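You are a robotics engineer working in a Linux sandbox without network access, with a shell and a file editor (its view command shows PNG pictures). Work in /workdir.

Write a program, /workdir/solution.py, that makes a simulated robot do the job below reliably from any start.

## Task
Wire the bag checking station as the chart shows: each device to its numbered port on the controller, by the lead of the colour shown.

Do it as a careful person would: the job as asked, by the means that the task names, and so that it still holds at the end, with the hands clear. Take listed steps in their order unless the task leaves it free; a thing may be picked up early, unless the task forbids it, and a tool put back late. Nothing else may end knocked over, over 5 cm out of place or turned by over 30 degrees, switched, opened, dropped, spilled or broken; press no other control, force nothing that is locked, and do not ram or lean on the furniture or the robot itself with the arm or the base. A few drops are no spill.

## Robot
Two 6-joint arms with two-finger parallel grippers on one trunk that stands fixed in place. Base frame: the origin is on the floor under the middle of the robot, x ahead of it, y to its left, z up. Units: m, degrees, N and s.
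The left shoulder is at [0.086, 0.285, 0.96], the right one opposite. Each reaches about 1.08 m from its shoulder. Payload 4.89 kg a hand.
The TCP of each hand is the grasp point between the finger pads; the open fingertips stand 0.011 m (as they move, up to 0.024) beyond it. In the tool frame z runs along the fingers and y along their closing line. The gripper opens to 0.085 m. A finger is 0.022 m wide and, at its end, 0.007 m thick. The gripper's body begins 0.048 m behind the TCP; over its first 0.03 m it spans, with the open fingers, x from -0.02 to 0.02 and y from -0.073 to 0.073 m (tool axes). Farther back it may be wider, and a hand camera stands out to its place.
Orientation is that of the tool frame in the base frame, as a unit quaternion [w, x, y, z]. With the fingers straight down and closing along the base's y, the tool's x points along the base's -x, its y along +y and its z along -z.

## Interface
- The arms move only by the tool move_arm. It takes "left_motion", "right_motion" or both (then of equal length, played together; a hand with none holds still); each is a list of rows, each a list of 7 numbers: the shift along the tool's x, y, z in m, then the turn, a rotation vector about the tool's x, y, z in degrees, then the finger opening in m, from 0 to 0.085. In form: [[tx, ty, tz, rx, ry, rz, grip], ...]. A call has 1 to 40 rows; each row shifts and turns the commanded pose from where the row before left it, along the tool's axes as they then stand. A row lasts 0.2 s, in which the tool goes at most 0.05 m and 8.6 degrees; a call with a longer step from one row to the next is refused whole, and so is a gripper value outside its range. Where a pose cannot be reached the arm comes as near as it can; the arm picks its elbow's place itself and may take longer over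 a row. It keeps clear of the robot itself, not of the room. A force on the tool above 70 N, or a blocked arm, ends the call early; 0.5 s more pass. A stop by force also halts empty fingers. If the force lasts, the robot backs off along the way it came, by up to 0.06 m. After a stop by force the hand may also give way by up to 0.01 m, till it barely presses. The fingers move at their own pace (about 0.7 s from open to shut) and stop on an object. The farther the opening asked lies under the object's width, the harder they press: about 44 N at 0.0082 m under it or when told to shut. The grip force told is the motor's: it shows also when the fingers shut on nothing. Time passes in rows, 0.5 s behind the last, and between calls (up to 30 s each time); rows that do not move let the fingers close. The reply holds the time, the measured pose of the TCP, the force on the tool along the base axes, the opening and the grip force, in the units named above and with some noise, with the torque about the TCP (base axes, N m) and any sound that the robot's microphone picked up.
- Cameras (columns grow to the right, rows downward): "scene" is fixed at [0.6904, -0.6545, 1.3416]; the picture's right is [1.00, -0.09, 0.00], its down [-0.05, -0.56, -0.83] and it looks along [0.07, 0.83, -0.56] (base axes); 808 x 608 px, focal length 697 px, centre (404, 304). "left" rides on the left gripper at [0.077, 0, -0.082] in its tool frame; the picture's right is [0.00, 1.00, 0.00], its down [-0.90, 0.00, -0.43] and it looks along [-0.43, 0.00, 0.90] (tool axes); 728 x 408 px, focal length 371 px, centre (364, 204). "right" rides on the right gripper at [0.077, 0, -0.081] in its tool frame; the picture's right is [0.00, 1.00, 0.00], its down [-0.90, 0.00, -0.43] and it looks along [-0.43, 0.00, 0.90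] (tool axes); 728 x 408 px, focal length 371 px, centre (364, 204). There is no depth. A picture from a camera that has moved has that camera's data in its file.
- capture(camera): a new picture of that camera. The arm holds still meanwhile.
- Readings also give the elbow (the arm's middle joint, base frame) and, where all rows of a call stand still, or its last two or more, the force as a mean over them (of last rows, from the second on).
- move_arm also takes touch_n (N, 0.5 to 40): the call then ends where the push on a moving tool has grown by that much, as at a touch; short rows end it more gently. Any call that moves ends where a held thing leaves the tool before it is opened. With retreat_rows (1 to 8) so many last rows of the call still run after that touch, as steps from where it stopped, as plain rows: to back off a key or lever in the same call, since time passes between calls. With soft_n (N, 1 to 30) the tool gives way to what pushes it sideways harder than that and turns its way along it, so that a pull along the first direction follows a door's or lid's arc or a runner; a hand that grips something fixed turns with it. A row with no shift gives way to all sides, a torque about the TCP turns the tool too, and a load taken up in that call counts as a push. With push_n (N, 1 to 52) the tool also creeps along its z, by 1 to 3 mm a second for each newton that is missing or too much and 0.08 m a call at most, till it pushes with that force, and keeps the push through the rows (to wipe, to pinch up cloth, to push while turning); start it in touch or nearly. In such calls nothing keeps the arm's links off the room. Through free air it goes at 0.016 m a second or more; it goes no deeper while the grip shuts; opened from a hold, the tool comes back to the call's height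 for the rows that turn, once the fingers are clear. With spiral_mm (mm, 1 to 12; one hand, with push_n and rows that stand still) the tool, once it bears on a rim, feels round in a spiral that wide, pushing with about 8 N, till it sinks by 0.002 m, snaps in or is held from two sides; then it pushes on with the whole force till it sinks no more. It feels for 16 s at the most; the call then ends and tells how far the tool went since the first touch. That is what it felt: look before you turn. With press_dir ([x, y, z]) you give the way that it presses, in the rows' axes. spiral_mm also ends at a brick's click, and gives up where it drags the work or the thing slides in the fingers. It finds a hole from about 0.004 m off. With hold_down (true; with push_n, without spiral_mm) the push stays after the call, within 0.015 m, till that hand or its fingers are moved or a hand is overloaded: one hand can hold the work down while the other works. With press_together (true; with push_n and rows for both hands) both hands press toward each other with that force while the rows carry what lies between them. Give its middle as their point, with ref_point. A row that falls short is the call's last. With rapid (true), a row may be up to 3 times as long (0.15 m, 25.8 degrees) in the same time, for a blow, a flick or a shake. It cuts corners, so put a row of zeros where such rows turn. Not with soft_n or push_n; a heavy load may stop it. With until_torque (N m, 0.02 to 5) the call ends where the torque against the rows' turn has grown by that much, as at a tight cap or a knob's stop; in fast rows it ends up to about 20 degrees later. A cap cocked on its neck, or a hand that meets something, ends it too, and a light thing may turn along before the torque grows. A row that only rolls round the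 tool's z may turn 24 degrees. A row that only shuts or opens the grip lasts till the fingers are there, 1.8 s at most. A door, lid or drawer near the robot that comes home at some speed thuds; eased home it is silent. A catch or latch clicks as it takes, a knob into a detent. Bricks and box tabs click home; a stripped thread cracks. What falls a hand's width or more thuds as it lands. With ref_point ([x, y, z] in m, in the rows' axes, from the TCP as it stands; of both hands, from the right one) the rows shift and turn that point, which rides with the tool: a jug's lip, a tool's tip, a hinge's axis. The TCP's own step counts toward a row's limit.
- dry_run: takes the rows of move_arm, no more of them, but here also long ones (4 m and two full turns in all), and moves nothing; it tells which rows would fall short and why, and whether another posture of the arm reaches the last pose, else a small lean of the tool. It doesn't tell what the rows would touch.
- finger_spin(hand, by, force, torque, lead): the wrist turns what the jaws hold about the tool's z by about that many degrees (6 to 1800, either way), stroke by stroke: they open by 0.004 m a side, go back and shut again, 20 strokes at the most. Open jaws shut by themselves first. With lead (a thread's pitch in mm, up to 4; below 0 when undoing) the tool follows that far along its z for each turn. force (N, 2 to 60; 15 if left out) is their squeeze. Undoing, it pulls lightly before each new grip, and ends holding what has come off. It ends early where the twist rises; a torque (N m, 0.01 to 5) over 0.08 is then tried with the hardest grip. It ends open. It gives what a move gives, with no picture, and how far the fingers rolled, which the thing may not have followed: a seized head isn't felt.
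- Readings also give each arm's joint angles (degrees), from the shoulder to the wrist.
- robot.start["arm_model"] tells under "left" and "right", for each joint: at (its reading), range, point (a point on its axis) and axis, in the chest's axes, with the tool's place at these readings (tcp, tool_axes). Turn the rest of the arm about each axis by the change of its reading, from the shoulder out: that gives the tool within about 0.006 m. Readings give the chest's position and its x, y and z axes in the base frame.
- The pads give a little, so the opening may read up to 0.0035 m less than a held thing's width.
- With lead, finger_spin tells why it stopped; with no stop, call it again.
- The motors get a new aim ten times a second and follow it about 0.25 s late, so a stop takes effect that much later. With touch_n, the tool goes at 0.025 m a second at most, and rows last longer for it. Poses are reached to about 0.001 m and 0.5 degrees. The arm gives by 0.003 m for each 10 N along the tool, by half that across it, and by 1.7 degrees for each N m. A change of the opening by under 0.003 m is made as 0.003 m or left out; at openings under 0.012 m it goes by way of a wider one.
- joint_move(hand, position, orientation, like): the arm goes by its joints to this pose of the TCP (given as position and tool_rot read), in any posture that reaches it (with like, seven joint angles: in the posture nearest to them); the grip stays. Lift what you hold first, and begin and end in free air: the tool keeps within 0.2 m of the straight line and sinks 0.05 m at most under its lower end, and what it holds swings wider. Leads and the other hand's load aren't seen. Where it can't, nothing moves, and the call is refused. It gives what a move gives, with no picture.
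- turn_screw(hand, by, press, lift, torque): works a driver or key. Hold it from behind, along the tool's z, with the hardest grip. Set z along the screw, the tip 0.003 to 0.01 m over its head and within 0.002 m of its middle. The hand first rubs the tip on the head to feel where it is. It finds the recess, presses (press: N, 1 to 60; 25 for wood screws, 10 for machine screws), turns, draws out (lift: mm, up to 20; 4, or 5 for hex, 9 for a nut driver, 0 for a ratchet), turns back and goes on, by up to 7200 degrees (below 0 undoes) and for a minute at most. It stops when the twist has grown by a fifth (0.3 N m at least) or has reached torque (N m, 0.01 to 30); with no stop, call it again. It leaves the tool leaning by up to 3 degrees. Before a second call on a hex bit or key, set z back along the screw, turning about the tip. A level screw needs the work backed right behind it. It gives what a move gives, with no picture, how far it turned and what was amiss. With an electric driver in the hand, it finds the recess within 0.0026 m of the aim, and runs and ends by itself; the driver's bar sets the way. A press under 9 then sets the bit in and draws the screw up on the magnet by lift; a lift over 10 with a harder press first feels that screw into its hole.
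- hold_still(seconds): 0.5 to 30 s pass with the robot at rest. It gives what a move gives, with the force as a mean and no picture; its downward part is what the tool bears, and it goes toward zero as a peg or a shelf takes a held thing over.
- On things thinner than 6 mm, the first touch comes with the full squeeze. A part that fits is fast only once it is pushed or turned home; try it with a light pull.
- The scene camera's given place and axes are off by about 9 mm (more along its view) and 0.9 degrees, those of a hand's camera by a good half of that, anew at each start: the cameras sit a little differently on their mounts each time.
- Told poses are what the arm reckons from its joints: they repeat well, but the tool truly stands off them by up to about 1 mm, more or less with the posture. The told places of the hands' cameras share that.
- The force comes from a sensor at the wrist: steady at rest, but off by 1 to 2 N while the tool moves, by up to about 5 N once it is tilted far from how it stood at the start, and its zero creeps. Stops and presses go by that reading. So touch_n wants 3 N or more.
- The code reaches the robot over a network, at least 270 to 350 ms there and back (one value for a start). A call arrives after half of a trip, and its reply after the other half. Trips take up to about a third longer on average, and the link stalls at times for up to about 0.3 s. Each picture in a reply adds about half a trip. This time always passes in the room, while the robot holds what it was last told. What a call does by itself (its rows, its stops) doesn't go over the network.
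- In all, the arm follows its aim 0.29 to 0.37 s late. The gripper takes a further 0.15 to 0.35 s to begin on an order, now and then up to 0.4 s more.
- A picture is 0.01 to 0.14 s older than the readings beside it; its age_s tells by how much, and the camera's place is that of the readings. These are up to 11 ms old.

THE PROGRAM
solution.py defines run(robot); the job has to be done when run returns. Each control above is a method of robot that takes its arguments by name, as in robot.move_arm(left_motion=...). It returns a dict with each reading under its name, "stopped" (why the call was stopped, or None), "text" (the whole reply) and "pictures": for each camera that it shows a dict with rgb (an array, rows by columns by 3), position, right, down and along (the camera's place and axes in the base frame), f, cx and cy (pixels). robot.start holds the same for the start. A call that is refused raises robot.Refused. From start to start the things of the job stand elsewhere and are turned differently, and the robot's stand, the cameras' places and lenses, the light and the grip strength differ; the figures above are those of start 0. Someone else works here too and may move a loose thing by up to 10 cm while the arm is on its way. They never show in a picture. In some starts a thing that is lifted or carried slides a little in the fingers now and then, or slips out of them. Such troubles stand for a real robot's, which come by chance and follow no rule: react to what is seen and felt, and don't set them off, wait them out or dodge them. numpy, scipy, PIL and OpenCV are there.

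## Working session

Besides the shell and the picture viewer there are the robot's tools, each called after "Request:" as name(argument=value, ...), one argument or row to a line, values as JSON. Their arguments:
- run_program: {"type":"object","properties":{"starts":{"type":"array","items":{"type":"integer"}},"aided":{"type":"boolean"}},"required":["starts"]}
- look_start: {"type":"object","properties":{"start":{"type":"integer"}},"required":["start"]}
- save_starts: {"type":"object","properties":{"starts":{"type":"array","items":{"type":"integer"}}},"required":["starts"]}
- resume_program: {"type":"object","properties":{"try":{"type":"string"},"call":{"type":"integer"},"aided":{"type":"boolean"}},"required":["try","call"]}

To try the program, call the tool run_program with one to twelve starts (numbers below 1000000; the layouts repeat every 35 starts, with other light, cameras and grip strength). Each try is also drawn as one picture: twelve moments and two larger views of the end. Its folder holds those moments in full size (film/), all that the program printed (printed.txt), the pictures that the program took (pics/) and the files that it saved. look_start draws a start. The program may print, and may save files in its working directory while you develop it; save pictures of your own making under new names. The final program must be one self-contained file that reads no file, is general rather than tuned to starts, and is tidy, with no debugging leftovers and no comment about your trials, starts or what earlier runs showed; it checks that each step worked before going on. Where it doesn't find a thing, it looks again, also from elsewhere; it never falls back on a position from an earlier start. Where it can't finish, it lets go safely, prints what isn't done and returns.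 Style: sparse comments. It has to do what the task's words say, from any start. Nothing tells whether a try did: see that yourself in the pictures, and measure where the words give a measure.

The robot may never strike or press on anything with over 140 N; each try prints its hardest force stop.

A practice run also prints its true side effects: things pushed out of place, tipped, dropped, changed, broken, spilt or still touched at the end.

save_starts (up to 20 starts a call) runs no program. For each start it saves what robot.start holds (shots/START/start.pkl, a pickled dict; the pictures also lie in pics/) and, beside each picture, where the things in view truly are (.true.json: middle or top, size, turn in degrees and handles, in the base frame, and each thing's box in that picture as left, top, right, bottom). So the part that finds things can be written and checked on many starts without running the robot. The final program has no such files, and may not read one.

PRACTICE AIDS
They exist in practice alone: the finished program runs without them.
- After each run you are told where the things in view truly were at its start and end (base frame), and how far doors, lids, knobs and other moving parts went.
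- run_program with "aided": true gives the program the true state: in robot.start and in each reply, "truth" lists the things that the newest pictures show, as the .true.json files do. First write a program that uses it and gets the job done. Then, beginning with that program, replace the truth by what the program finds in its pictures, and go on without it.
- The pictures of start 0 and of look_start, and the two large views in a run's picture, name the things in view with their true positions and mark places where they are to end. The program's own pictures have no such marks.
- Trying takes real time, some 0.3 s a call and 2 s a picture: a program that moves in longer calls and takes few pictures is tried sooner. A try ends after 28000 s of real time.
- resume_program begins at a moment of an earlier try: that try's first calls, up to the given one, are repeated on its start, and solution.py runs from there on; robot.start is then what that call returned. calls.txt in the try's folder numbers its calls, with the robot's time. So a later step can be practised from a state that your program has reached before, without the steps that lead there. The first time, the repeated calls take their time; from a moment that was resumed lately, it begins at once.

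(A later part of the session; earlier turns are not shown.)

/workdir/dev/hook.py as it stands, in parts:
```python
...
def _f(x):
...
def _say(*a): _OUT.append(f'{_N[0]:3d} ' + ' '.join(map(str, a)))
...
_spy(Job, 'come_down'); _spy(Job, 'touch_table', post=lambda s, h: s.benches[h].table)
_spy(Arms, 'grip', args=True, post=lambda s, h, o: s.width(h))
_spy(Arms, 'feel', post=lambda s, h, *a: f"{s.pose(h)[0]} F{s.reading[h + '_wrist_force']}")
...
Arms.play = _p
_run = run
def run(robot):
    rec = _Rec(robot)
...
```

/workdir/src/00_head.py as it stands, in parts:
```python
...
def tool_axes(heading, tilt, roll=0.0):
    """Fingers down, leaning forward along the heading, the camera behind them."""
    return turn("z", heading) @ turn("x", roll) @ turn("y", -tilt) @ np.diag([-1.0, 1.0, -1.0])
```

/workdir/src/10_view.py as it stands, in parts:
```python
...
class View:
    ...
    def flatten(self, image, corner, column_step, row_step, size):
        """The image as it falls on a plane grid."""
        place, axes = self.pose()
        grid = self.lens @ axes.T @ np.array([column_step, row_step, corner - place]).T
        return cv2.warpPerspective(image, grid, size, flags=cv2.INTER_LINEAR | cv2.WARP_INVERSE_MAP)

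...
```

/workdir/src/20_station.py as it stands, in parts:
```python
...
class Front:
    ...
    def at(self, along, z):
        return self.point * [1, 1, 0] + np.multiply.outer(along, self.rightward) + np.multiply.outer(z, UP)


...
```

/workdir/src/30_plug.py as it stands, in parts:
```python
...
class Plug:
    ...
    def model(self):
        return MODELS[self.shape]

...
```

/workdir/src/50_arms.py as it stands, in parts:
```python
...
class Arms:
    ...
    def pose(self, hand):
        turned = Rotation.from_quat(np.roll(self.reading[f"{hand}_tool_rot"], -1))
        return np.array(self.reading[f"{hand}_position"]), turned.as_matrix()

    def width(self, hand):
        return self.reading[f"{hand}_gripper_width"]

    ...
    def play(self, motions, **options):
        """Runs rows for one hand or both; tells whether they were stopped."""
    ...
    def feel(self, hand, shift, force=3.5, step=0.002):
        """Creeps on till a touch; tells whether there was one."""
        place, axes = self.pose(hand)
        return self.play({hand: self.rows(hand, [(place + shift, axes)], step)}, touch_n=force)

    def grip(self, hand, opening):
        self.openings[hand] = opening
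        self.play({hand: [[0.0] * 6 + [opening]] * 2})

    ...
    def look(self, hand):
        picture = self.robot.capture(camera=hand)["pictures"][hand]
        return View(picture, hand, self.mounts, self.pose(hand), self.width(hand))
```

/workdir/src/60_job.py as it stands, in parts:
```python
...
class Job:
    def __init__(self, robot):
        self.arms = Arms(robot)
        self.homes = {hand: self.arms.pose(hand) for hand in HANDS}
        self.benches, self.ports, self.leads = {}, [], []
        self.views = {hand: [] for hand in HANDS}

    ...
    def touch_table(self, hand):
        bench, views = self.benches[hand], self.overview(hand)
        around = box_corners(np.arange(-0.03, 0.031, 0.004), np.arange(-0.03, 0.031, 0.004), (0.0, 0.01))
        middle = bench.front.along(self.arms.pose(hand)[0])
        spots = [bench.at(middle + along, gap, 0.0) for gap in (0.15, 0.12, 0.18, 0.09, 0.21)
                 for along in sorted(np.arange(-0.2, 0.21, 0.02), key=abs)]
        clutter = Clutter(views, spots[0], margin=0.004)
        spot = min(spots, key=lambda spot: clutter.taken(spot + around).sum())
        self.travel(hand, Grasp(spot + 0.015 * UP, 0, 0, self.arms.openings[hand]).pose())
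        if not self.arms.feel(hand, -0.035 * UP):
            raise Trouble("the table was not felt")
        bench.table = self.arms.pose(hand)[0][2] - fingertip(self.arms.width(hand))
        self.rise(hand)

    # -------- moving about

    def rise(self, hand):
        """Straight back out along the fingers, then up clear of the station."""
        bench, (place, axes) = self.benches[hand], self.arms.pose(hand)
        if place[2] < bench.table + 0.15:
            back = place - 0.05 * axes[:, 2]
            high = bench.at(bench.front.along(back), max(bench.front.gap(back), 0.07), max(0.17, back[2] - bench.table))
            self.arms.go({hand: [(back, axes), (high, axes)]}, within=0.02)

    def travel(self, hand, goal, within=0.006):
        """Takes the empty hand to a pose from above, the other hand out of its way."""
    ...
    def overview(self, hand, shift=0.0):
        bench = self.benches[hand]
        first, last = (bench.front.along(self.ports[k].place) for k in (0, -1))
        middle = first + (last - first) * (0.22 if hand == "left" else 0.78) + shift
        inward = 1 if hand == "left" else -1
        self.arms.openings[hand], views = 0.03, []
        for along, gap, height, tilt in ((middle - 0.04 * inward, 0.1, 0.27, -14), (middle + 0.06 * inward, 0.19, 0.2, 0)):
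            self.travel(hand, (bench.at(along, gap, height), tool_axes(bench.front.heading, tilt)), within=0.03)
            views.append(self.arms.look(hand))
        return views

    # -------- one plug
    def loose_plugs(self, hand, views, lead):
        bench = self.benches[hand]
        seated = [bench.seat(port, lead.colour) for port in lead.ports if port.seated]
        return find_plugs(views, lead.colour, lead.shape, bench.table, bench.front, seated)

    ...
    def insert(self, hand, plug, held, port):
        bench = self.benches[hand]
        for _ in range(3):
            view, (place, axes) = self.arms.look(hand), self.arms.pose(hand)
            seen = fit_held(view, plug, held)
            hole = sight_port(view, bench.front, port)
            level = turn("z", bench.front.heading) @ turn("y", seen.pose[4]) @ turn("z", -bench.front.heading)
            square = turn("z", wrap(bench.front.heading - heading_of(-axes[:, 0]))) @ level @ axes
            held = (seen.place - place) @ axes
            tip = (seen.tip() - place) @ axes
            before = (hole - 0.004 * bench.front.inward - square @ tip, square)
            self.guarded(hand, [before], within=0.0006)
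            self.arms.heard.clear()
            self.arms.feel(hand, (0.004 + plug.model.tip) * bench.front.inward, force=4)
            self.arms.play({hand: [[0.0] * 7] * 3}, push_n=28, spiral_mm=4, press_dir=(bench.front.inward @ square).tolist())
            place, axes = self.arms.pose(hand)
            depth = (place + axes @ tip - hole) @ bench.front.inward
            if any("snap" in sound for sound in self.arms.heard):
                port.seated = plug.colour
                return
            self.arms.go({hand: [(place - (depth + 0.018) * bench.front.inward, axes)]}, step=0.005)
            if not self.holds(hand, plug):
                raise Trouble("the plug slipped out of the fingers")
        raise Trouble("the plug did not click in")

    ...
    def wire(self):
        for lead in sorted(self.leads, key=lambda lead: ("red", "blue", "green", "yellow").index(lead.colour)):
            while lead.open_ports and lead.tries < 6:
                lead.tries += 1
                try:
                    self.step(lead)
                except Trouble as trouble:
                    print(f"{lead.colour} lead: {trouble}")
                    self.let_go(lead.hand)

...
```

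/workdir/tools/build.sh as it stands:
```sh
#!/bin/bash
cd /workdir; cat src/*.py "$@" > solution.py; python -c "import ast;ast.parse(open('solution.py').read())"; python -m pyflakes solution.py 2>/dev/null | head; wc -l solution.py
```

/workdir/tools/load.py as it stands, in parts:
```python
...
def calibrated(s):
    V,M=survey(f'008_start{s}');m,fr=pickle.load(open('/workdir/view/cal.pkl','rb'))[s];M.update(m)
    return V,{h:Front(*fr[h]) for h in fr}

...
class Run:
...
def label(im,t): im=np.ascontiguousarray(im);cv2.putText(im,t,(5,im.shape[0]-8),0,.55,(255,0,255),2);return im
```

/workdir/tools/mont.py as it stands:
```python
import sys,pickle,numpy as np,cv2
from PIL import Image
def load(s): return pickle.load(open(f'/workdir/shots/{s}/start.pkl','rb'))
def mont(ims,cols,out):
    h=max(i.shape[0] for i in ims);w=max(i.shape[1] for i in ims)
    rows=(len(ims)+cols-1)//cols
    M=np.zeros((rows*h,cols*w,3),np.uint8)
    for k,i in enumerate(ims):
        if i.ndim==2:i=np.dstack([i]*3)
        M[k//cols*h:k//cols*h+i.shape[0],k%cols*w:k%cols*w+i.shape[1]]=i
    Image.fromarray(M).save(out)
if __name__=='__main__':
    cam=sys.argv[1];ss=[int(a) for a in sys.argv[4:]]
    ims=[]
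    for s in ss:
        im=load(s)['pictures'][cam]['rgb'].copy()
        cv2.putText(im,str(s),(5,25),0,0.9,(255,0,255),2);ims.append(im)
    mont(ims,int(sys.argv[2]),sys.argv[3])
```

View /workdir/view/a.png

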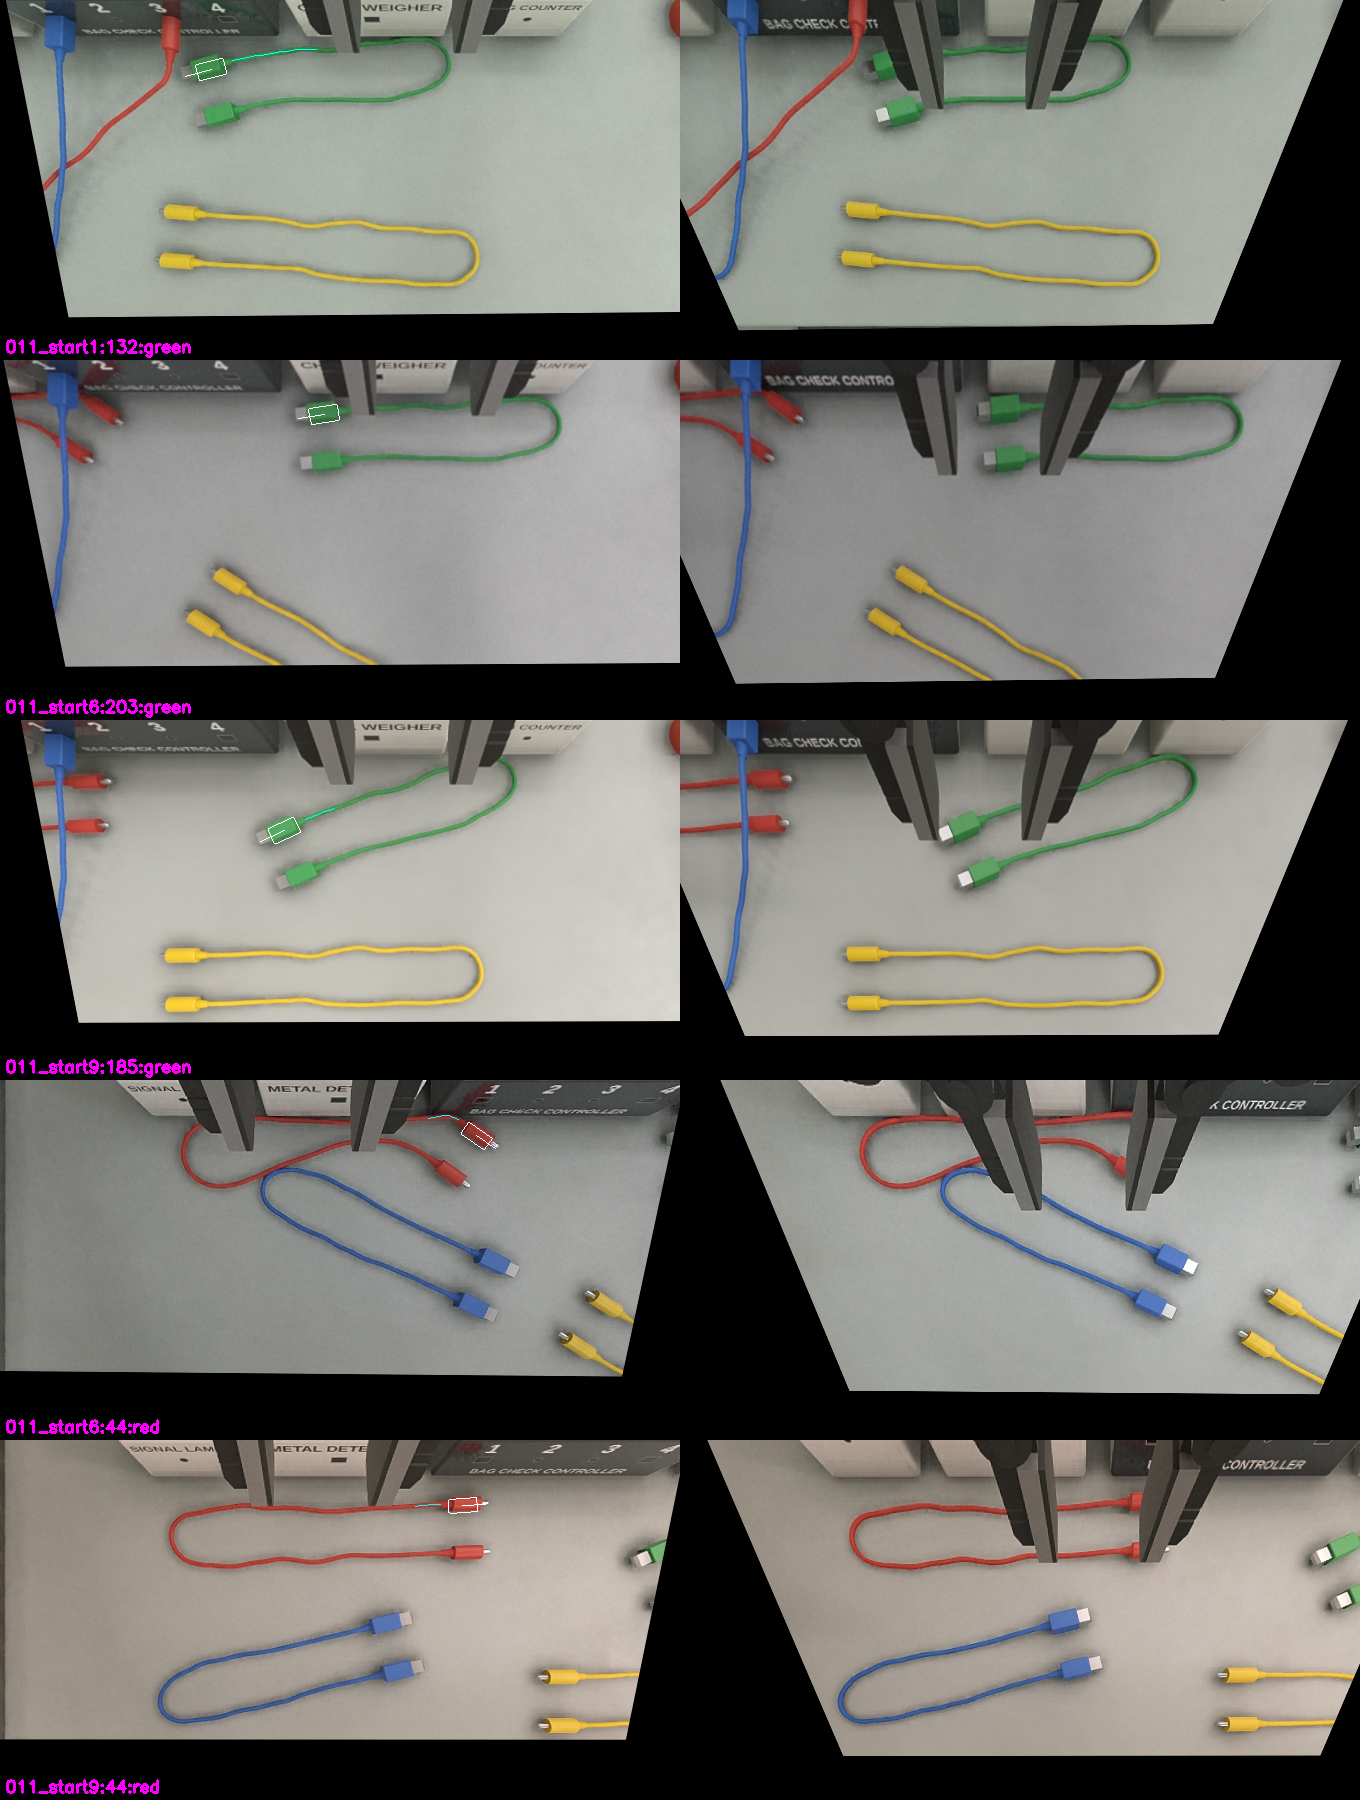

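```bash
cd /workdir; python - <<'E'
p='src/60_job.py';s=open(p).read()
s=s.replace('''        self.arms.openings[hand], views = 0.03, []
        for along, gap, height, tilt in ((middle - 0.04 * inward, 0.1, 0.27, -14), (middle + 0.06 * inward, 0.19, 0.2, 0)):
            self.travel(hand, (bench.at(along, gap, height), tool_axes(bench.front.heading, tilt)), within=0.03)
            views.append(self.arms.look(hand))
        return views
''','''        self.rise(hand)
        self.arms.openings[hand], views = 0.085, []
        for along, gap, height, tilt in ((0.1, 0.15, 0.19, 9), (0.0, 0.16, 0.33, -8), (0.11, 0.15, 0.2, -20)):
            self.travel(hand, (bench.at(middle + along * inward, gap, height), tool_axes(bench.front.heading, tilt)), within=0.03)
            views.append(self.arms.look(hand))
        return [views[1], views[0], views[2]]
''')
s=s.replace('''            self.arms.feel(hand, (0.004 + plug.model.tip) * bench.front.inward, force=4)
            self.arms.play({hand: [[0.0] * 7] * 3}, push_n=28, spiral_mm=4, press_dir=(bench.front.inward @ square).tolist())
            place, axes = self.arms.pose(hand)
            depth = (place + axes @ tip - hole) @ bench.front.inward
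            if any("snap" in sound for sound in self.arms.heard):
                port.seated = plug.colour
                return
''','''            if self.arms.feel(hand, 0.008 * bench.front.inward, force=12, step=0.001):
                self.arms.play({hand: [[0.0] * 7] * 3}, push_n=10, spiral_mm=4, press_dir=(bench.front.inward @ square).tolist())
            place, axes = self.arms.pose(hand)
            depth = (place + axes @ tip - hole) @ bench.front.inward
            for push in (plug.model.tip - depth + 0.003, 0.003, 0.003):
                if not self.arms.clicked():
                    self.arms.feel(hand, push * bench.front.inward, force=38, step=0.003)
            place, axes = self.arms.pose(hand)
            depth = (place + axes @ tip - hole) @ bench.front.inward
            if self.arms.clicked():
                port.seated = plug.colour
                return
''')
s=s.replace('''        for lead in sorted(self.leads, key=lambda lead: ("red", "blue", "green", "yellow").index(lead.colour)):
            while lead.open_ports and lead.tries < 6:
''','''        def turn_of(lead):
            gaps = [self.benches[lead.hand].front.gap(plug.place) for plug in self.loose_plugs(lead.hand, self.seen[lead.hand], lead)]
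            return min(gaps, default=1.0) + 0.2 * np.linalg.norm(lead.ports[0].place - lead.ports[1].place)

        for lead in sorted(self.leads, key=turn_of):
            while lead.open_ports and lead.tries < 6:
''')
s=s.replace('''        bench, views = self.benches[hand], self.overview(hand)
''','''        bench, views = self.benches[hand], self.overview(hand)
        self.seen[hand] = views
''')
s=s.replace('''        self.benches, self.ports, self.leads = {}, [], []
''','''        self.benches, self.seen, self.ports, self.leads = {}, {}, [], []
''')
open(p,'w').write(s)
p='src/50_arms.py';s=open(p).read()
s=s.replace('''    def grip(self''','''    def clicked(self):
        return any("snap" in sound or "click" in sound for sound in self.heard)

    def grip(self''')
open(p,'w').write(s)
p='dev/hook.py';s=open(p).read()
s=s.replace('''_run = run
''','''_wire = Job.wire
def _w(j):
    pickle.dump((j.arms.mounts, {h: (b.front.point, b.front.heading, b.table) for h, b in j.benches.items()}, [(p.place, p.shape, p.on_controller) for p in j.ports]), open('state.pkl', 'wb'))
    _say('LEADS', [(l.number, l.colour, _f(l.ports)) for l in j.leads]); _wire(j)
Job.wire = _w
_run = run
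''')
s=s.replace("post=lambda s, h, o: s.width(h))","post=lambda s, h, o: (s.width(h), s.reading[h + '_gripper_force']))")
open(p,'w').write(s)
E
tools/build.sh dev/hook.py
```

```text
1425 solution.py
```

Request:
run_program(
  starts=[0,1,6,9],
  aided=true,
)

```text
start 0: the program ran to its end; ended at 556 s after 290 calls; force stops 0; side effects: none; picture: runs/014_start0/film.png
truly, at the start (base frame, m): blue lead middle [0.76, 0.264, 0.743]; blue plug middle [0.68, 0.153, 0.747], turned 154.0 degrees; blue plug middle [0.723, 0.132, 0.747], turned 154.0 degrees; yellow lead middle [0.667, -0.148, 0.743]; yellow plug middle [0.681, 0.017, 0.747], turned -11.0 degrees; yellow plug middle [0.696, 0.01, 0.747], turned -3.0 degrees; red lead middle [0.846, 0.398, 0.743]; red plug middle [0.8, 0.25, 0.747], turned 155.0 degrees; red plug middle [0.843, 0.23, 0.747], turned 155.0 degrees; green lead middle [0.743, -0.09, 0.744]; green plug middle [0.823, 0.031, 0.747], turned -38.0 degrees; green plug middle [0.842, -0.011, 0.747], turned -34.0 degrees
truly, at the end (base frame, m): blue lead middle [0.645, 0.333, 0.743]; blue plug middle [0.692, 0.192, 0.747], turned -148.0 degrees; blue plug middle [0.791, 0.296, 0.747], turned -117.0 degrees; yellow lead middle [0.741, -0.044, 0.758]; yellow plug middle [0.87, 0.135, 0.779], turned -90.0 degrees; yellow plug middle [0.869, -0.234, 0.778], turned -91.0 degrees; red lead middle [0.846, 0.397, 0.743]; red plug middle [0.8, 0.25, 0.747], turned 154.0 degrees; red plug middle [0.843, 0.23, 0.747], turned 155.0 degrees; green lead middle [0.743, -0.045, 0.759]; green plug middle [0.872, 0.035, 0.778], turned -89.0 degrees; green plug middle [0.872, -0.095, 0.778], turned -90.0 degrees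; cracked wheel middle [0.771, -0.64, 0.824], turned -90.0 degrees; new wheel middle [0.905, -0.415, 0.752], turned -90.0 degrees
green lead: there is no room to take the plug
red lead: no way to free the plug was found
red lead: no way to free the plug was found
red lead: no way to free the plug was found
red lead: no way to free the plug was found
red lead: no way to free the plug was found
red lead: no way to free the plug was found
blue lead: the plug does not sit well in the fingers
blue lead: the plug has moved
blue lead: the plug has moved
blue lead: the fingers did not get the plug
blue lead: the fingers did not get the plug
blue lead: the fingers did not get the plug
yellow lead: the fingers came down on something
Not done: the blue lead
Not done: the red lead

start 1: the program crashed; ended at 111 s after 67 calls; force stops 0; side effects: none; picture: runs/014_start1/film.png
truly, at the start (base frame, m): blue lead middle [0.627, 0.333, 0.743]; blue plug middle [0.634, 0.196, 0.747], turned -167.0 degrees; blue plug middle [0.681, 0.207, 0.747], turned -167.0 degrees; yellow lead middle [0.671, -0.067, 0.743]; yellow plug middle [0.662, 0.098, 0.747], turned -5.0 degrees; yellow plug middle [0.709, 0.094, 0.747], turned -5.0 degrees; red lead middle [0.717, 0.294, 0.743]; red plug middle [0.758, 0.134, 0.747], turned -157.0 degrees; red plug middle [0.803, 0.153, 0.747], turned -157.0 degrees; green lead middle [0.849, -0.069, 0.743]; green plug middle [0.806, 0.057, 0.747], turned 16.0 degrees; green plug middle [0.852, 0.07, 0.747], turned 16.0 degrees
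truly, at the end (base frame, m): blue lead middle [0.627, 0.333, 0.743]; blue plug middle [0.634, 0.196, 0.747], turned -167.0 degrees; blue plug middle [0.681, 0.207, 0.747], turned -167.0 degrees; yellow lead middle [0.671, -0.067, 0.743]; yellow plug middle [0.662, 0.098, 0.747], turned -5.0 degrees; yellow plug middle [0.71, 0.094, 0.747], turned -5.0 degrees; red lead middle [0.717, 0.294, 0.743]; red plug middle [0.758, 0.134, 0.747], turned -157.0 degrees; red plug middle [0.803, 0.153, 0.747], turned -158.0 degrees; green lead middle [0.769, 0.012, 0.743]; green plug middle [0.778, 0.163, 0.747], turned -5.0 degrees; green plug middle [0.873, 0.097, 0.747], turned -16.0 degrees; wiring chart middle [1.135, 0.014, 0.873], turned -92.0 degrees
green lead: a pose was not reached
Stopped: a pose was not reached
Traceback (most recent call last):
  File "solution.py", line 1422, in run
    try: _run(rec)
         ~~~~^^^^^
  File "solution.py", line 1358, in run
    job.finish()
    ~~~~~~~~~~^^
  File "solution.py", line 1347, in finish
    self.let_go(hand)
    ~~~~~~~~~~~^^^^^^
  File "solution.py", line 1395, in g
    try: r = f(*a, **k)
             ~^^^^^^^^^
  File "solution.py", line 1275, in let_go
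    self.release(hand)
    ~~~~~~~~~~~~^^^^^^
  File "solution.py", line 1280, in release
    self.rise(hand)
    ~~~~~~~~~^^^^^^
  File "solution.py", line 1151, in rise
    self.arms.go({hand: [(back, axes), (high, axes)]}, within=0.02)
    ~~~~~~~~~~~~^^^^^^^^^^^^^^^^^^^^^^^^^^^^^^^^^^^^^^^^^^^^^^^^^^^
  File "solution.py", line 1012, in go
    raise Trouble("a pose was not reached")
<run_path>.Trouble: a pose was not reached

start 6: the program ran to its end; ended at 537 s after 299 calls; force stops 0; side effects: none; picture: runs/014_start6/film.png
truly, at the start (base frame, m): blue lead middle [0.776, 0.292, 0.743]; blue plug middle [0.696, 0.18, 0.747], turned 154.0 degrees; blue plug middle [0.739, 0.159, 0.747], turned 154.0 degrees; yellow lead middle [0.598, -0.078, 0.731]; yellow plug middle [0.656, 0.075, 0.747], turned -33.0 degrees; yellow plug middle [0.698, 0.049, 0.747], turned -32.0 degrees; red lead middle [0.86, 0.343, 0.743]; red plug middle [0.827, 0.202, 0.747], turned 144.0 degrees; red plug middle [0.866, 0.174, 0.747], turned 145.0 degrees; green lead middle [0.849, -0.176, 0.743]; green plug middle [0.816, -0.045, 0.747], turned 6.0 degrees; green plug middle [0.864, -0.039, 0.747], turned 6.0 degrees
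truly, at the end (base frame, m): blue lead middle [0.741, 0.252, 0.76]; blue plug middle [0.872, 0.185, 0.778], turned -90.0 degrees; blue plug middle [0.872, 0.315, 0.778], turned -90.0 degrees; yellow lead middle [0.74, -0.051, 0.754]; yellow plug middle [0.87, 0.135, 0.778], turned -90.0 degrees; yellow plug middle [0.87, -0.235, 0.778], turned -91.0 degrees; red lead middle [0.831, 0.408, 0.743]; red plug middle [0.818, 0.267, 0.747], turned 151.0 degrees; red plug middle [0.863, 0.243, 0.747], turned 149.0 degrees; green lead middle [0.849, -0.176, 0.743]; green plug middle [0.816, -0.045, 0.747], turned 6.0 degrees; green plug middle [0.864, -0.039, 0.747], turned 6.0 degrees; cracked wheel middle [0.771, -0.64, 0.824], turned -90.0 degrees; new wheel middle [0.905, -0.415, 0.752], turned -90.0 degrees
green lead: no way to free the plug was found
green lead: no way to free the plug was found
green lead: no way to free the plug was found
green lead: no way to free the plug was found
green lead: no way to free the plug was found
green lead: no way to free the plug was found
red lead: a move was stopped: stopped in row 10 (left hand): the arm was blocked (forearm on something outside); the commanded pose is now the measured one
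red lead: a move was stopped: stopped in row 10 (left hand): the arm was blocked (forearm on something outside); the commanded pose is now the measured one
red lead: a move was stopped: stopped in row 10 (left hand): the arm was blocked (forearm on something outside); the commanded pose is now the measured one
red lead: a move was stopped: stopped in row 10 (left hand): the arm was blocked (forearm on something outside); the commanded pose is now the measured one
red lead: a move was stopped: stopped in row 10 (left hand): the arm was blocked (forearm on something outside); the commanded pose is now the measured one
yellow lead: the hand has no room for its way
yellow lead: the plug did not click in
Not done: the red lead
Not done: the green lead

start 9: the program crashed; ended at 121 s after 67 calls; force stops 0; side effects: none; picture: runs/014_start9/film.png
truly, at the start (base frame, m): blue lead middle [0.682, 0.39, 0.743]; blue plug middle [0.691, 0.253, 0.747], turned -166.0 degrees; blue plug middle [0.738, 0.265, 0.747], turned -166.0 degrees; yellow lead middle [0.663, -0.071, 0.743]; yellow plug middle [0.637, 0.092, 0.747], turned 1.0 degrees; yellow plug middle [0.685, 0.093, 0.747], turned 1.0 degrees; red lead middle [0.827, 0.35, 0.743]; red plug middle [0.808, 0.186, 0.747], turned -178.0 degrees; red plug middle [0.856, 0.187, 0.747], turned -178.0 degrees; green lead middle [0.832, -0.139, 0.743]; green plug middle [0.764, -0.023, 0.747], turned 24.0 degrees; green plug middle [0.808, -0.003, 0.747], turned 24.0 degrees
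truly, at the end (base frame, m): blue lead middle [0.685, 0.4, 0.743]; blue plug middle [0.693, 0.272, 0.747], turned -161.0 degrees; blue plug middle [0.737, 0.266, 0.747], turned -167.0 degrees; yellow lead middle [0.663, -0.071, 0.743]; yellow plug middle [0.637, 0.092, 0.747], turned 1.0 degrees; yellow plug middle [0.685, 0.093, 0.747], turned 1.0 degrees; red lead middle [0.828, 0.35, 0.743]; red plug middle [0.807, 0.187, 0.747], turned -180.0 degrees; red plug middle [0.866, 0.188, 0.747], turned -174.0 degrees; green lead middle [0.68, 0.199, 0.755]; green plug middle [0.653, 0.364, 0.75], turned -176.0 degrees; green plug middle [0.836, 0.157, 0.748], turned 0.0 degrees
green lead: a pose was not reached
Stopped: a pose was not reached
Traceback (most recent call last):
  File "solution.py", line 1422, in run
    try: _run(rec)
         ~~~~^^^^^
  File "solution.py", line 1358, in run
    job.finish()
    ~~~~~~~~~~^^
  File "solution.py", line 1347, in finish
    self.let_go(hand)
    ~~~~~~~~~~~^^^^^^
  File "solution.py", line 1395, in g
    try: r = f(*a, **k)
             ~^^^^^^^^^
  File "solution.py", line 1275, in let_go
    self.release(hand)
    ~~~~~~~~~~~~^^^^^^
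  File "solution.py", line 1280, in release
    self.rise(hand)
    ~~~~~~~~~^^^^^^
  File "solution.py", line 1151, in rise
    self.arms.go({hand: [(back, axes), (high, axes)]}, within=0.02)
    ~~~~~~~~~~~~^^^^^^^^^^^^^^^^^^^^^^^^^^^^^^^^^^^^^^^^^^^^^^^^^^^
  File "solution.py", line 1012, in go
    raise Trouble("a pose was not reached")
<run_path>.Trouble: a pose was not reached
```

```bash
cd /workdir; cut -c1-200 runs/014_start6/trace.txt | sed -n '/STEP red/,$p' | head -32; echo; cut -c1-200 runs/014_start1/trace.txt | sed -n '/STEP/,$p' | head -14;  cut -c1-200 runs/014_start9/trace.txt | sed -n '/STEP/,$p' | head -14; cut -c1-200 runs/014_start0/trace.txt | sed -n '/STEP blue/,$p' | head -50
```

```text
 79 STEP red
 86   find_plugs  -> r(0.8647,0.1736,0.7464 h-126 p2 r-0 f0.93) r(0.8261,0.2015,0.7464 h-126 p2 r-0 f0.92) 
 86   plan_grasp  -> None 
 86   plan_drags  -> G(0.847,0.467 h13 t15 w0.016 c0) 0.0900 G(0.794,0.521 h20 t15 w0.016 c0.0) r(0.8713,0.2062,0.7459 h-89 p0 r0 f0.00) 
 86 DRAG left r(0.8647,0.1736,0.7464 h-126 p2 r-0 f0.93) G(0.847,0.467 h13 t15 w0.016 c0) 0.0900
 88   cord_offset  -> [-0.0, 0.0, 0.0] 
 92   feel  -> True [0.8409 0.4659 0.7659] F[-0.3, -0.4, 1.4]
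 92   come_down  -> True -0.0001 
 93   grip left 0.0000 -> None (0.0037, 29.6)
 95   grip left 0.0157 -> None (0.0155, 0.1)
 96 STEP red
102   find_plugs  -> r(0.8626,0.2422,0.7463 h-122 p1 r0 f0.94) r(0.8151,0.2600,0.7463 h-117 p1 r0 f0.94) 
102   plan_grasp  -> None 
102   plan_drags  -> G(0.830,0.506 h-54 t15 w0.016 c0) 0.0900 G(0.627,0.012 h70 t15 w0.016 c0.0) r(0.8241,0.2099,0.7461 h33 p0 r0 f0.00) 
102 DRAG left r(0.8626,0.2422,0.7463 h-122 p1 r0 f0.94) G(0.830,0.506 h-54 t15 w0.016 c0) 0.0900
103   play {} [0.8047 0.4705 0.9151] [1.0, -0.1, 0.0] None nd): the arm was blocked (forearm on something outside); the com
103   !! drag a move was stopped: stopped in row 10 (left hand): the arm was blocked (forearm on something outside); the commanded pose is now the measured one
103 LET_GO left
103 STEP red
109   find_plugs  -> r(0.8624,0.2422,0.7464 h-121 p1 r-0 f0.96) r(0.8150,0.2601,0.7464 h-117 p2 r0 f0.95) 
109   plan_grasp  -> None 
109   plan_drags  -> G(0.830,0.506 h-53 t15 w0.016 c0) 0.0900 G(0.627,0.012 h70 t15 w0.016 c0.0) r(0.8239,0.2099,0.7461 h33 p0 r0 f0.00) 
109 DRAG left r(0.8624,0.2422,0.7464 h-121 p1 r-0 f0.96) G(0.830,0.506 h-53 t15 w0.016 c0) 0.0900
110   play {} [0.8033 0.4706 0.9142] [1.1, -0.2, -0.4] None nd): the arm was blocked (forearm on something outside); the com
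110   !! drag a move was stopped: stopped in row 10 (left hand): the arm was blocked (forearm on something outside); the commanded pose is now the measured one
110 LET_GO left
110 STEP red
116   find_plugs  -> r(0.8626,0.2423,0.7463 h-122 p2 r0 f0.96) r(0.8151,0.2601,0.7463 h-117 p2 r0 f0.95) 
116   plan_grasp  -> None 
116   plan_drags  -> G(0.829,0.505 h-54 t15 w0.016 c0) 0.0900 G(0.627,0.012 h70 t15 w0.016 c0.0) r(0.8241,0.2100,0.7460 h33 p0 r0 f0.00) 
116 DRAG left r(0.8626,0.2423,0.7463 h-122 p2 r0 f0.96) G(0.829,0.505 h-54 t15 w0.016 c0) 0.0900
117   play {} [0.8044 0.4699 0.9135] [0.8, -1.1, -0.2] None nd): the arm was blocked (forearm on something outside); the com

 43 STEP green
 49   find_plugs  -> g(0.8048,0.0560,0.7468 h105 p-1 r-3 f0.96) g(0.8510,0.0693,0.7468 h107 p2 r-3 f0.95) 
 49   plan_grasp  -> None 
 49   plan_drags  -> G(0.818,0.012 h-79 t15 w0.016 c0) 0.0900 G(0.625,0.454 h-125 t15 w0.016 c0.0) g(0.8625,0.0860,0.7497 h13 p0 r0 f0.00) 
 49 DRAG right g(0.8510,0.0693,0.7468 h107 p2 r-3 f0.95) G(0.818,0.012 h-79 t15 w0.016 c0) 0.0900
 51   cord_offset  -> [-0.001, -0.0002, -0.0] 
 53   feel  -> True [0.8162 0.017  0.766 ] F[0.0, 0.1, 0.0]
 53   come_down  -> True -0.0003 
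 54   grip right 0.0000 -> None (0.003, 42.2)
 57   !! drag a pose was not reached
 57 LET_GO right
 59   feel  -> True [0.765  0.1234 0.7796] F[0.1, -0.2, 0.3]
 60   grip right 0.0150 -> None (0.0152, 0.1)
 63   !! let_go a pose was not reached
 43 STEP green
 49   find_plugs  -> g(0.8095,-0.0042,0.7464 h115 p2 r-3 f0.95) g(0.7656,-0.0237,0.7464 h114 p1 r-3 f0.93) 
 49   plan_grasp  -> None 
 49   plan_drags  -> G(0.827,-0.204 h-62 t15 w0.016 c0) 0.0900 G(0.629,0.307 h-125 t15 w0.016 c0.0) g(0.7859,0.0404,0.7472 h-48 p0 r0 f0.00) 
 49 DRAG right g(0.8095,-0.0042,0.7464 h115 p2 r-3 f0.95) G(0.827,-0.204 h-62 t15 w0.016 c0) 0.0900
 51   cord_offset  -> [0.0, 0.0, 0.0] 
 53   feel  -> True [ 0.8247 -0.1987  0.7659] F[-0.6, 0.7, 0.5]
 53   come_down  -> True -0.0001 
 54   grip right 0.0000 -> None (0.0035, 33.1)
 57   !! drag a pose was not reached
 57 LET_GO right
 59   feel  -> False [0.6778 0.181  0.7684] F[-0.6, 1.0, 0.9]
 60   grip right 0.0155 -> None (0.0157, 0.2)
 63   !! let_go a pose was not reached
134 STEP blue
140   find_plugs  -> b(0.6798,0.1560,0.7601 h-115 p3 r-3 f0.60) b(0.7204,0.1368,0.7600 h-114 p-4 r7 f0.50) 
140   plan_grasp  -> G(0.721,0.139 h-114 t20 w0.032 c0) 
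140 PICK left b(0.7204,0.1368,0.7600 h-114 p-4 r7 f0.50) G(0.721,0.139 h-114 t20 w0.032 c0)
142   look_again  -> b(0.7223,0.1334,0.7599 h-115 p-3 r7 f0.45) 
142   plan_grasp  -> G(0.723,0.135 h-115 t20 w0.032 c0) 
144   feel  -> False [0.726  0.1406 0.7751] F[-1.2, -1.1, -0.2]
144   come_down  -> False -0.0040 
145   grip left 0.0000 -> None (0.0161, 43.9)
145 CARRY left b(0.7204,0.1368,0.7600 h-114 p-4 r7 f0.50) [-0.0026, -0.0, 0.0171] P(0.3142,0.7761)
146 INSERT left b(0.7204,0.1368,0.7600 h-114 p-4 r7 f0.50) [-0.0026, -0.0, 0.0171] P(0.3142,0.7761)
147   !! fit_held the plug does not sit well in the fingers
147 LET_GO left
149   feel  -> False [0.7741 0.3153 0.7824] F[0.3, -1.3, 0.6]
150   grip left 0.0281 -> None (0.0276, 0.0)
151 STEP blue
157   find_plugs  -> b(0.6885,0.1901,0.7600 h-65 p2 r1 f0.60) b(0.7787,0.3113,0.7601 h-17 p3 r3 f0.26) 
157   plan_grasp  -> G(0.777,0.312 h-17 t20 w0.032 c0) 
157 PICK left b(0.7787,0.3113,0.7601 h-17 p3 r3 f0.26) G(0.777,0.312 h-17 t20 w0.032 c0)
159   look_again  -> b(0.7707,0.3155,0.7594 h-18 p-11 r-2 f0.67) 
159   !! pick the plug has moved
159 LET_GO left
160 STEP blue
166   find_plugs  -> b(0.6880,0.1907,0.7600 h-65 p11 r-3 f0.60) b(0.7787,0.3108,0.7601 h-17 p2 r2 f0.28) 
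166   plan_grasp  -> G(0.777,0.311 h-17 t20 w0.032 c0) 
166 PICK left b(0.7787,0.3108,0.7601 h-17 p2 r2 f0.28) G(0.777,0.311 h-17 t20 w0.032 c0)
168   look_again  -> b(0.7705,0.3151,0.7595 h-15 p-12 r2 f0.84) 
168   !! pick the plug has moved
168 LET_GO left
169 STEP blue
175   find_plugs  -> b(0.6880,0.1904,0.7600 h-65 p5 r-8 f0.59) b(0.7795,0.3111,0.7601 h-17 p5 r5 f0.25) 
175   plan_grasp  -> G(0.778,0.312 h-17 t20 w0.032 c0) 
175 PICK left b(0.7795,0.3111,0.7601 h-17 p5 r5 f0.25) G(0.778,0.312 h-17 t20 w0.032 c0)
177   look_again  -> b(0.7732,0.3142,0.7600 h-16 p5 r5 f0.67) 
177   plan_grasp  -> G(0.771,0.315 h-16 t20 w0.024 c24) 
180   feel  -> False [0.7653 0.3159 0.776 ] F[0.2, -1.0, 0.6]
180   come_down  -> False -0.0036 
181   play {} [0.7651 0.3158 0.7761] [-0.3, -0.1, 1.3] None d): the held thing left the tool; the commanded pose is now the 
181   grip left 0.0000 -> None (0.0, 32.0)
181   !! pick the fingers did not get the plug
181 LET_GO left
182   grip left 0.0120 -> None (0.012, 0.1)
183 STEP blue
189   find_plugs  -> b(0.6883,0.1907,0.7600 h-64 p12 r-4 f0.55) b(0.7840,0.3130,0.7601 h-20 p3 r5 f0.26) 
189   plan_grasp  -> G(0.782,0.314 h-20 t20 w0.032 c4) 
189 PICK left b(0.7840,0.3130,0.7601 h-20 p3 r5 f0.26) G(0.782,0.314 h-20 t20 w0.032 c4)
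191   look_again  -> b(0.7784,0.3166,0.7600 h-20 p3 r6 f0.67) 
191   plan_grasp  -> G(0.777,0.317 h-20 t20 w0.024 c32) 
195   feel  -> False [0.7704 0.3189 0.7762] F[-0.5, -0.9, 0.7]
195   come_down  -> False -0.0035 
```

View /workdir/runs/014_start6/film.png

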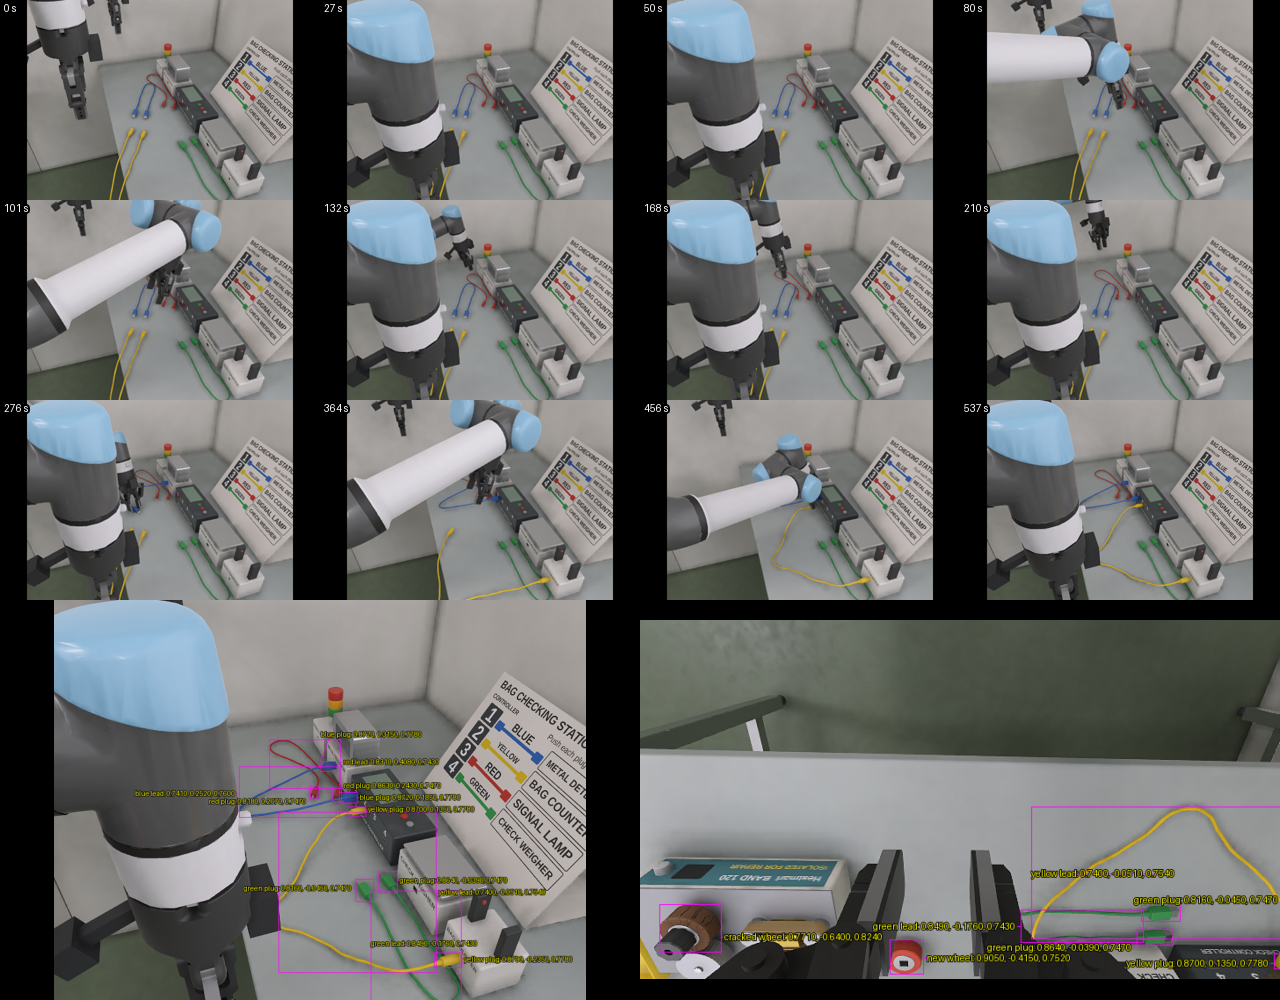

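```bash
cd /workdir; grep touch_table runs/014*/trace.txt | cut -c6-80; cat > tools/t_wall.py <<'E'
exec(open('/workdir/tools/load.py').read())
R=Run('014_start6');M=R.start['arm_model']['left']
def fk(q):
    T=np.eye(4);out=[]
    for a,at,p,ax in zip(q,M['at'],M['point'],M['axis']):
        p=np.array(p);out.append(((T@np.r_[p,1])[:3]+[0,0,.96],T[:3,:3]@ax))
        if np.linalg.norm(ax)>0:
            r=Rotation.from_rotvec(np.array(ax)*np.radians(a-at)).as_matrix();S=np.eye(4);S[:3,:3]=r;S[:3,3]=p-r@p;T=T@S
    return out
for i in (87,92,94,103,110):
    r=R.log[i][2];o=fk(r['left_joint angles']);print(i,r['left_position'],r['left_joint angles'],'elbow',o[3][0],'w1',o[4][0],'w2',o[5][0],'w3',o[6][0])
print(R.log[103][2]['text'][:400])
ims=[]
for s in (0,2,3,6,7,9):
    V,F=calibrated(s);v=V['left','pairA']
    im=np.ascontiguousarray(v.flatten(v.rgb,np.array([1.25,.9,.74]),np.array([0,-.001,0]),np.array([-.001,0,0]),(550,600)))
    for y in (.6,.65,.7,.75): cv2.line(im,(int((.9-y)*1e3),300),(int((.9-y)*1e3),330),(255,0,0),1)
    ims.append(label(im,str(s)))
mont(ims,3,'/workdir/view/a.png')
E
python tools/t_wall.py
```

```text
014_start0/trace.txt: 33   touch_table  -> None 0.7531123308889616
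014_start0/trace.txt: 43   touch_table  -> None 0.7410123308889616
014_start1/trace.txt: 33   touch_table  -> None 0.7399278781499005
014_start1/trace.txt: 43   touch_table  -> None 0.7397278781499005
014_start6/trace.txt: 33   touch_table  -> None 0.7394123308889615
014_start6/trace.txt: 43   touch_table  -> None 0.7407123308889616
014_start9/trace.txt: 33   touch_table  -> None 0.7474278781499004
014_start9/trace.txt: 43   touch_table  -> None 0.7394278781499004
87 [0.8289, 0.463, 0.8038] [-13.3, 44.6, 0.0, 85.1, 144.3, 89.8, 0.1] elbow [0.352  0.4819 1.2626] w1 [0.6455 0.5512 1.0122] w2 [0.6747 0.4276 1.0122] w3 [0.7935 0.4553 0.9407]
92 [0.8409, 0.4659, 0.7659] [-13.2, 49.2, 0.0, 83.0, 147.1, 90.2, 0.2] elbow [0.3748 0.4867 1.2377] w1 [0.6575 0.553  0.9744] w2 [0.6865 0.4293 0.9744] w3 [0.8056 0.4576 0.9035]
94 [0.7876, 0.519, 0.7742] [-18.2, 43.7, 0.0, 92.9, 151.5, 90.1, 1.7] elbow [0.3411 0.5051 1.2673] w1 [0.597  0.5892 0.9824] w2 [0.6366 0.4685 0.9824] w3 [0.7528 0.5069 0.9115]
103 [0.8047, 0.4705, 0.9151] [-17.6, 36.7, 0.0, 76.1, 115.3, 79.7, -64.6] elbow [0.3042 0.4902 1.3008] w1 [0.6487 0.5994 1.1488] w2 [0.687  0.4784 1.1488] w3 [0.7918 0.4928 1.0549]
110 [0.8033, 0.4706, 0.9142] [-17.7, 36.5, 0.0, 76.7, 115.7, 79.7, -64.5] elbow [0.3029 0.4902 1.3017] w1 [0.6462 0.5997 1.1472] w2 [0.6847 0.4788 1.1472] w3 [0.7895 0.4934 1.0533]
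t: 165.9
left_position: [0.8047, 0.4705, 0.9151]
left_tool_rot: [0.075, 0.399, 0.912, -0.054]
left_wrist_force: [1.0, -0.1, 0.0]
left_ft_torque: [0.04, 0.11, -0.03]
left_gripper_width: 0.0403
left_gripper_force: 0.0
left_joint angles: [-17.6, 36.7, 0.0, 76.1, 115.3, 79.7, -64.6]
left_elbow: [0.3041, 0.4899, 1.3009]
right_position: [0.5494, -0.3488, 1.0194]
right_tool_rot: [-0.003, 0.0, 1.0, 0.002]
```

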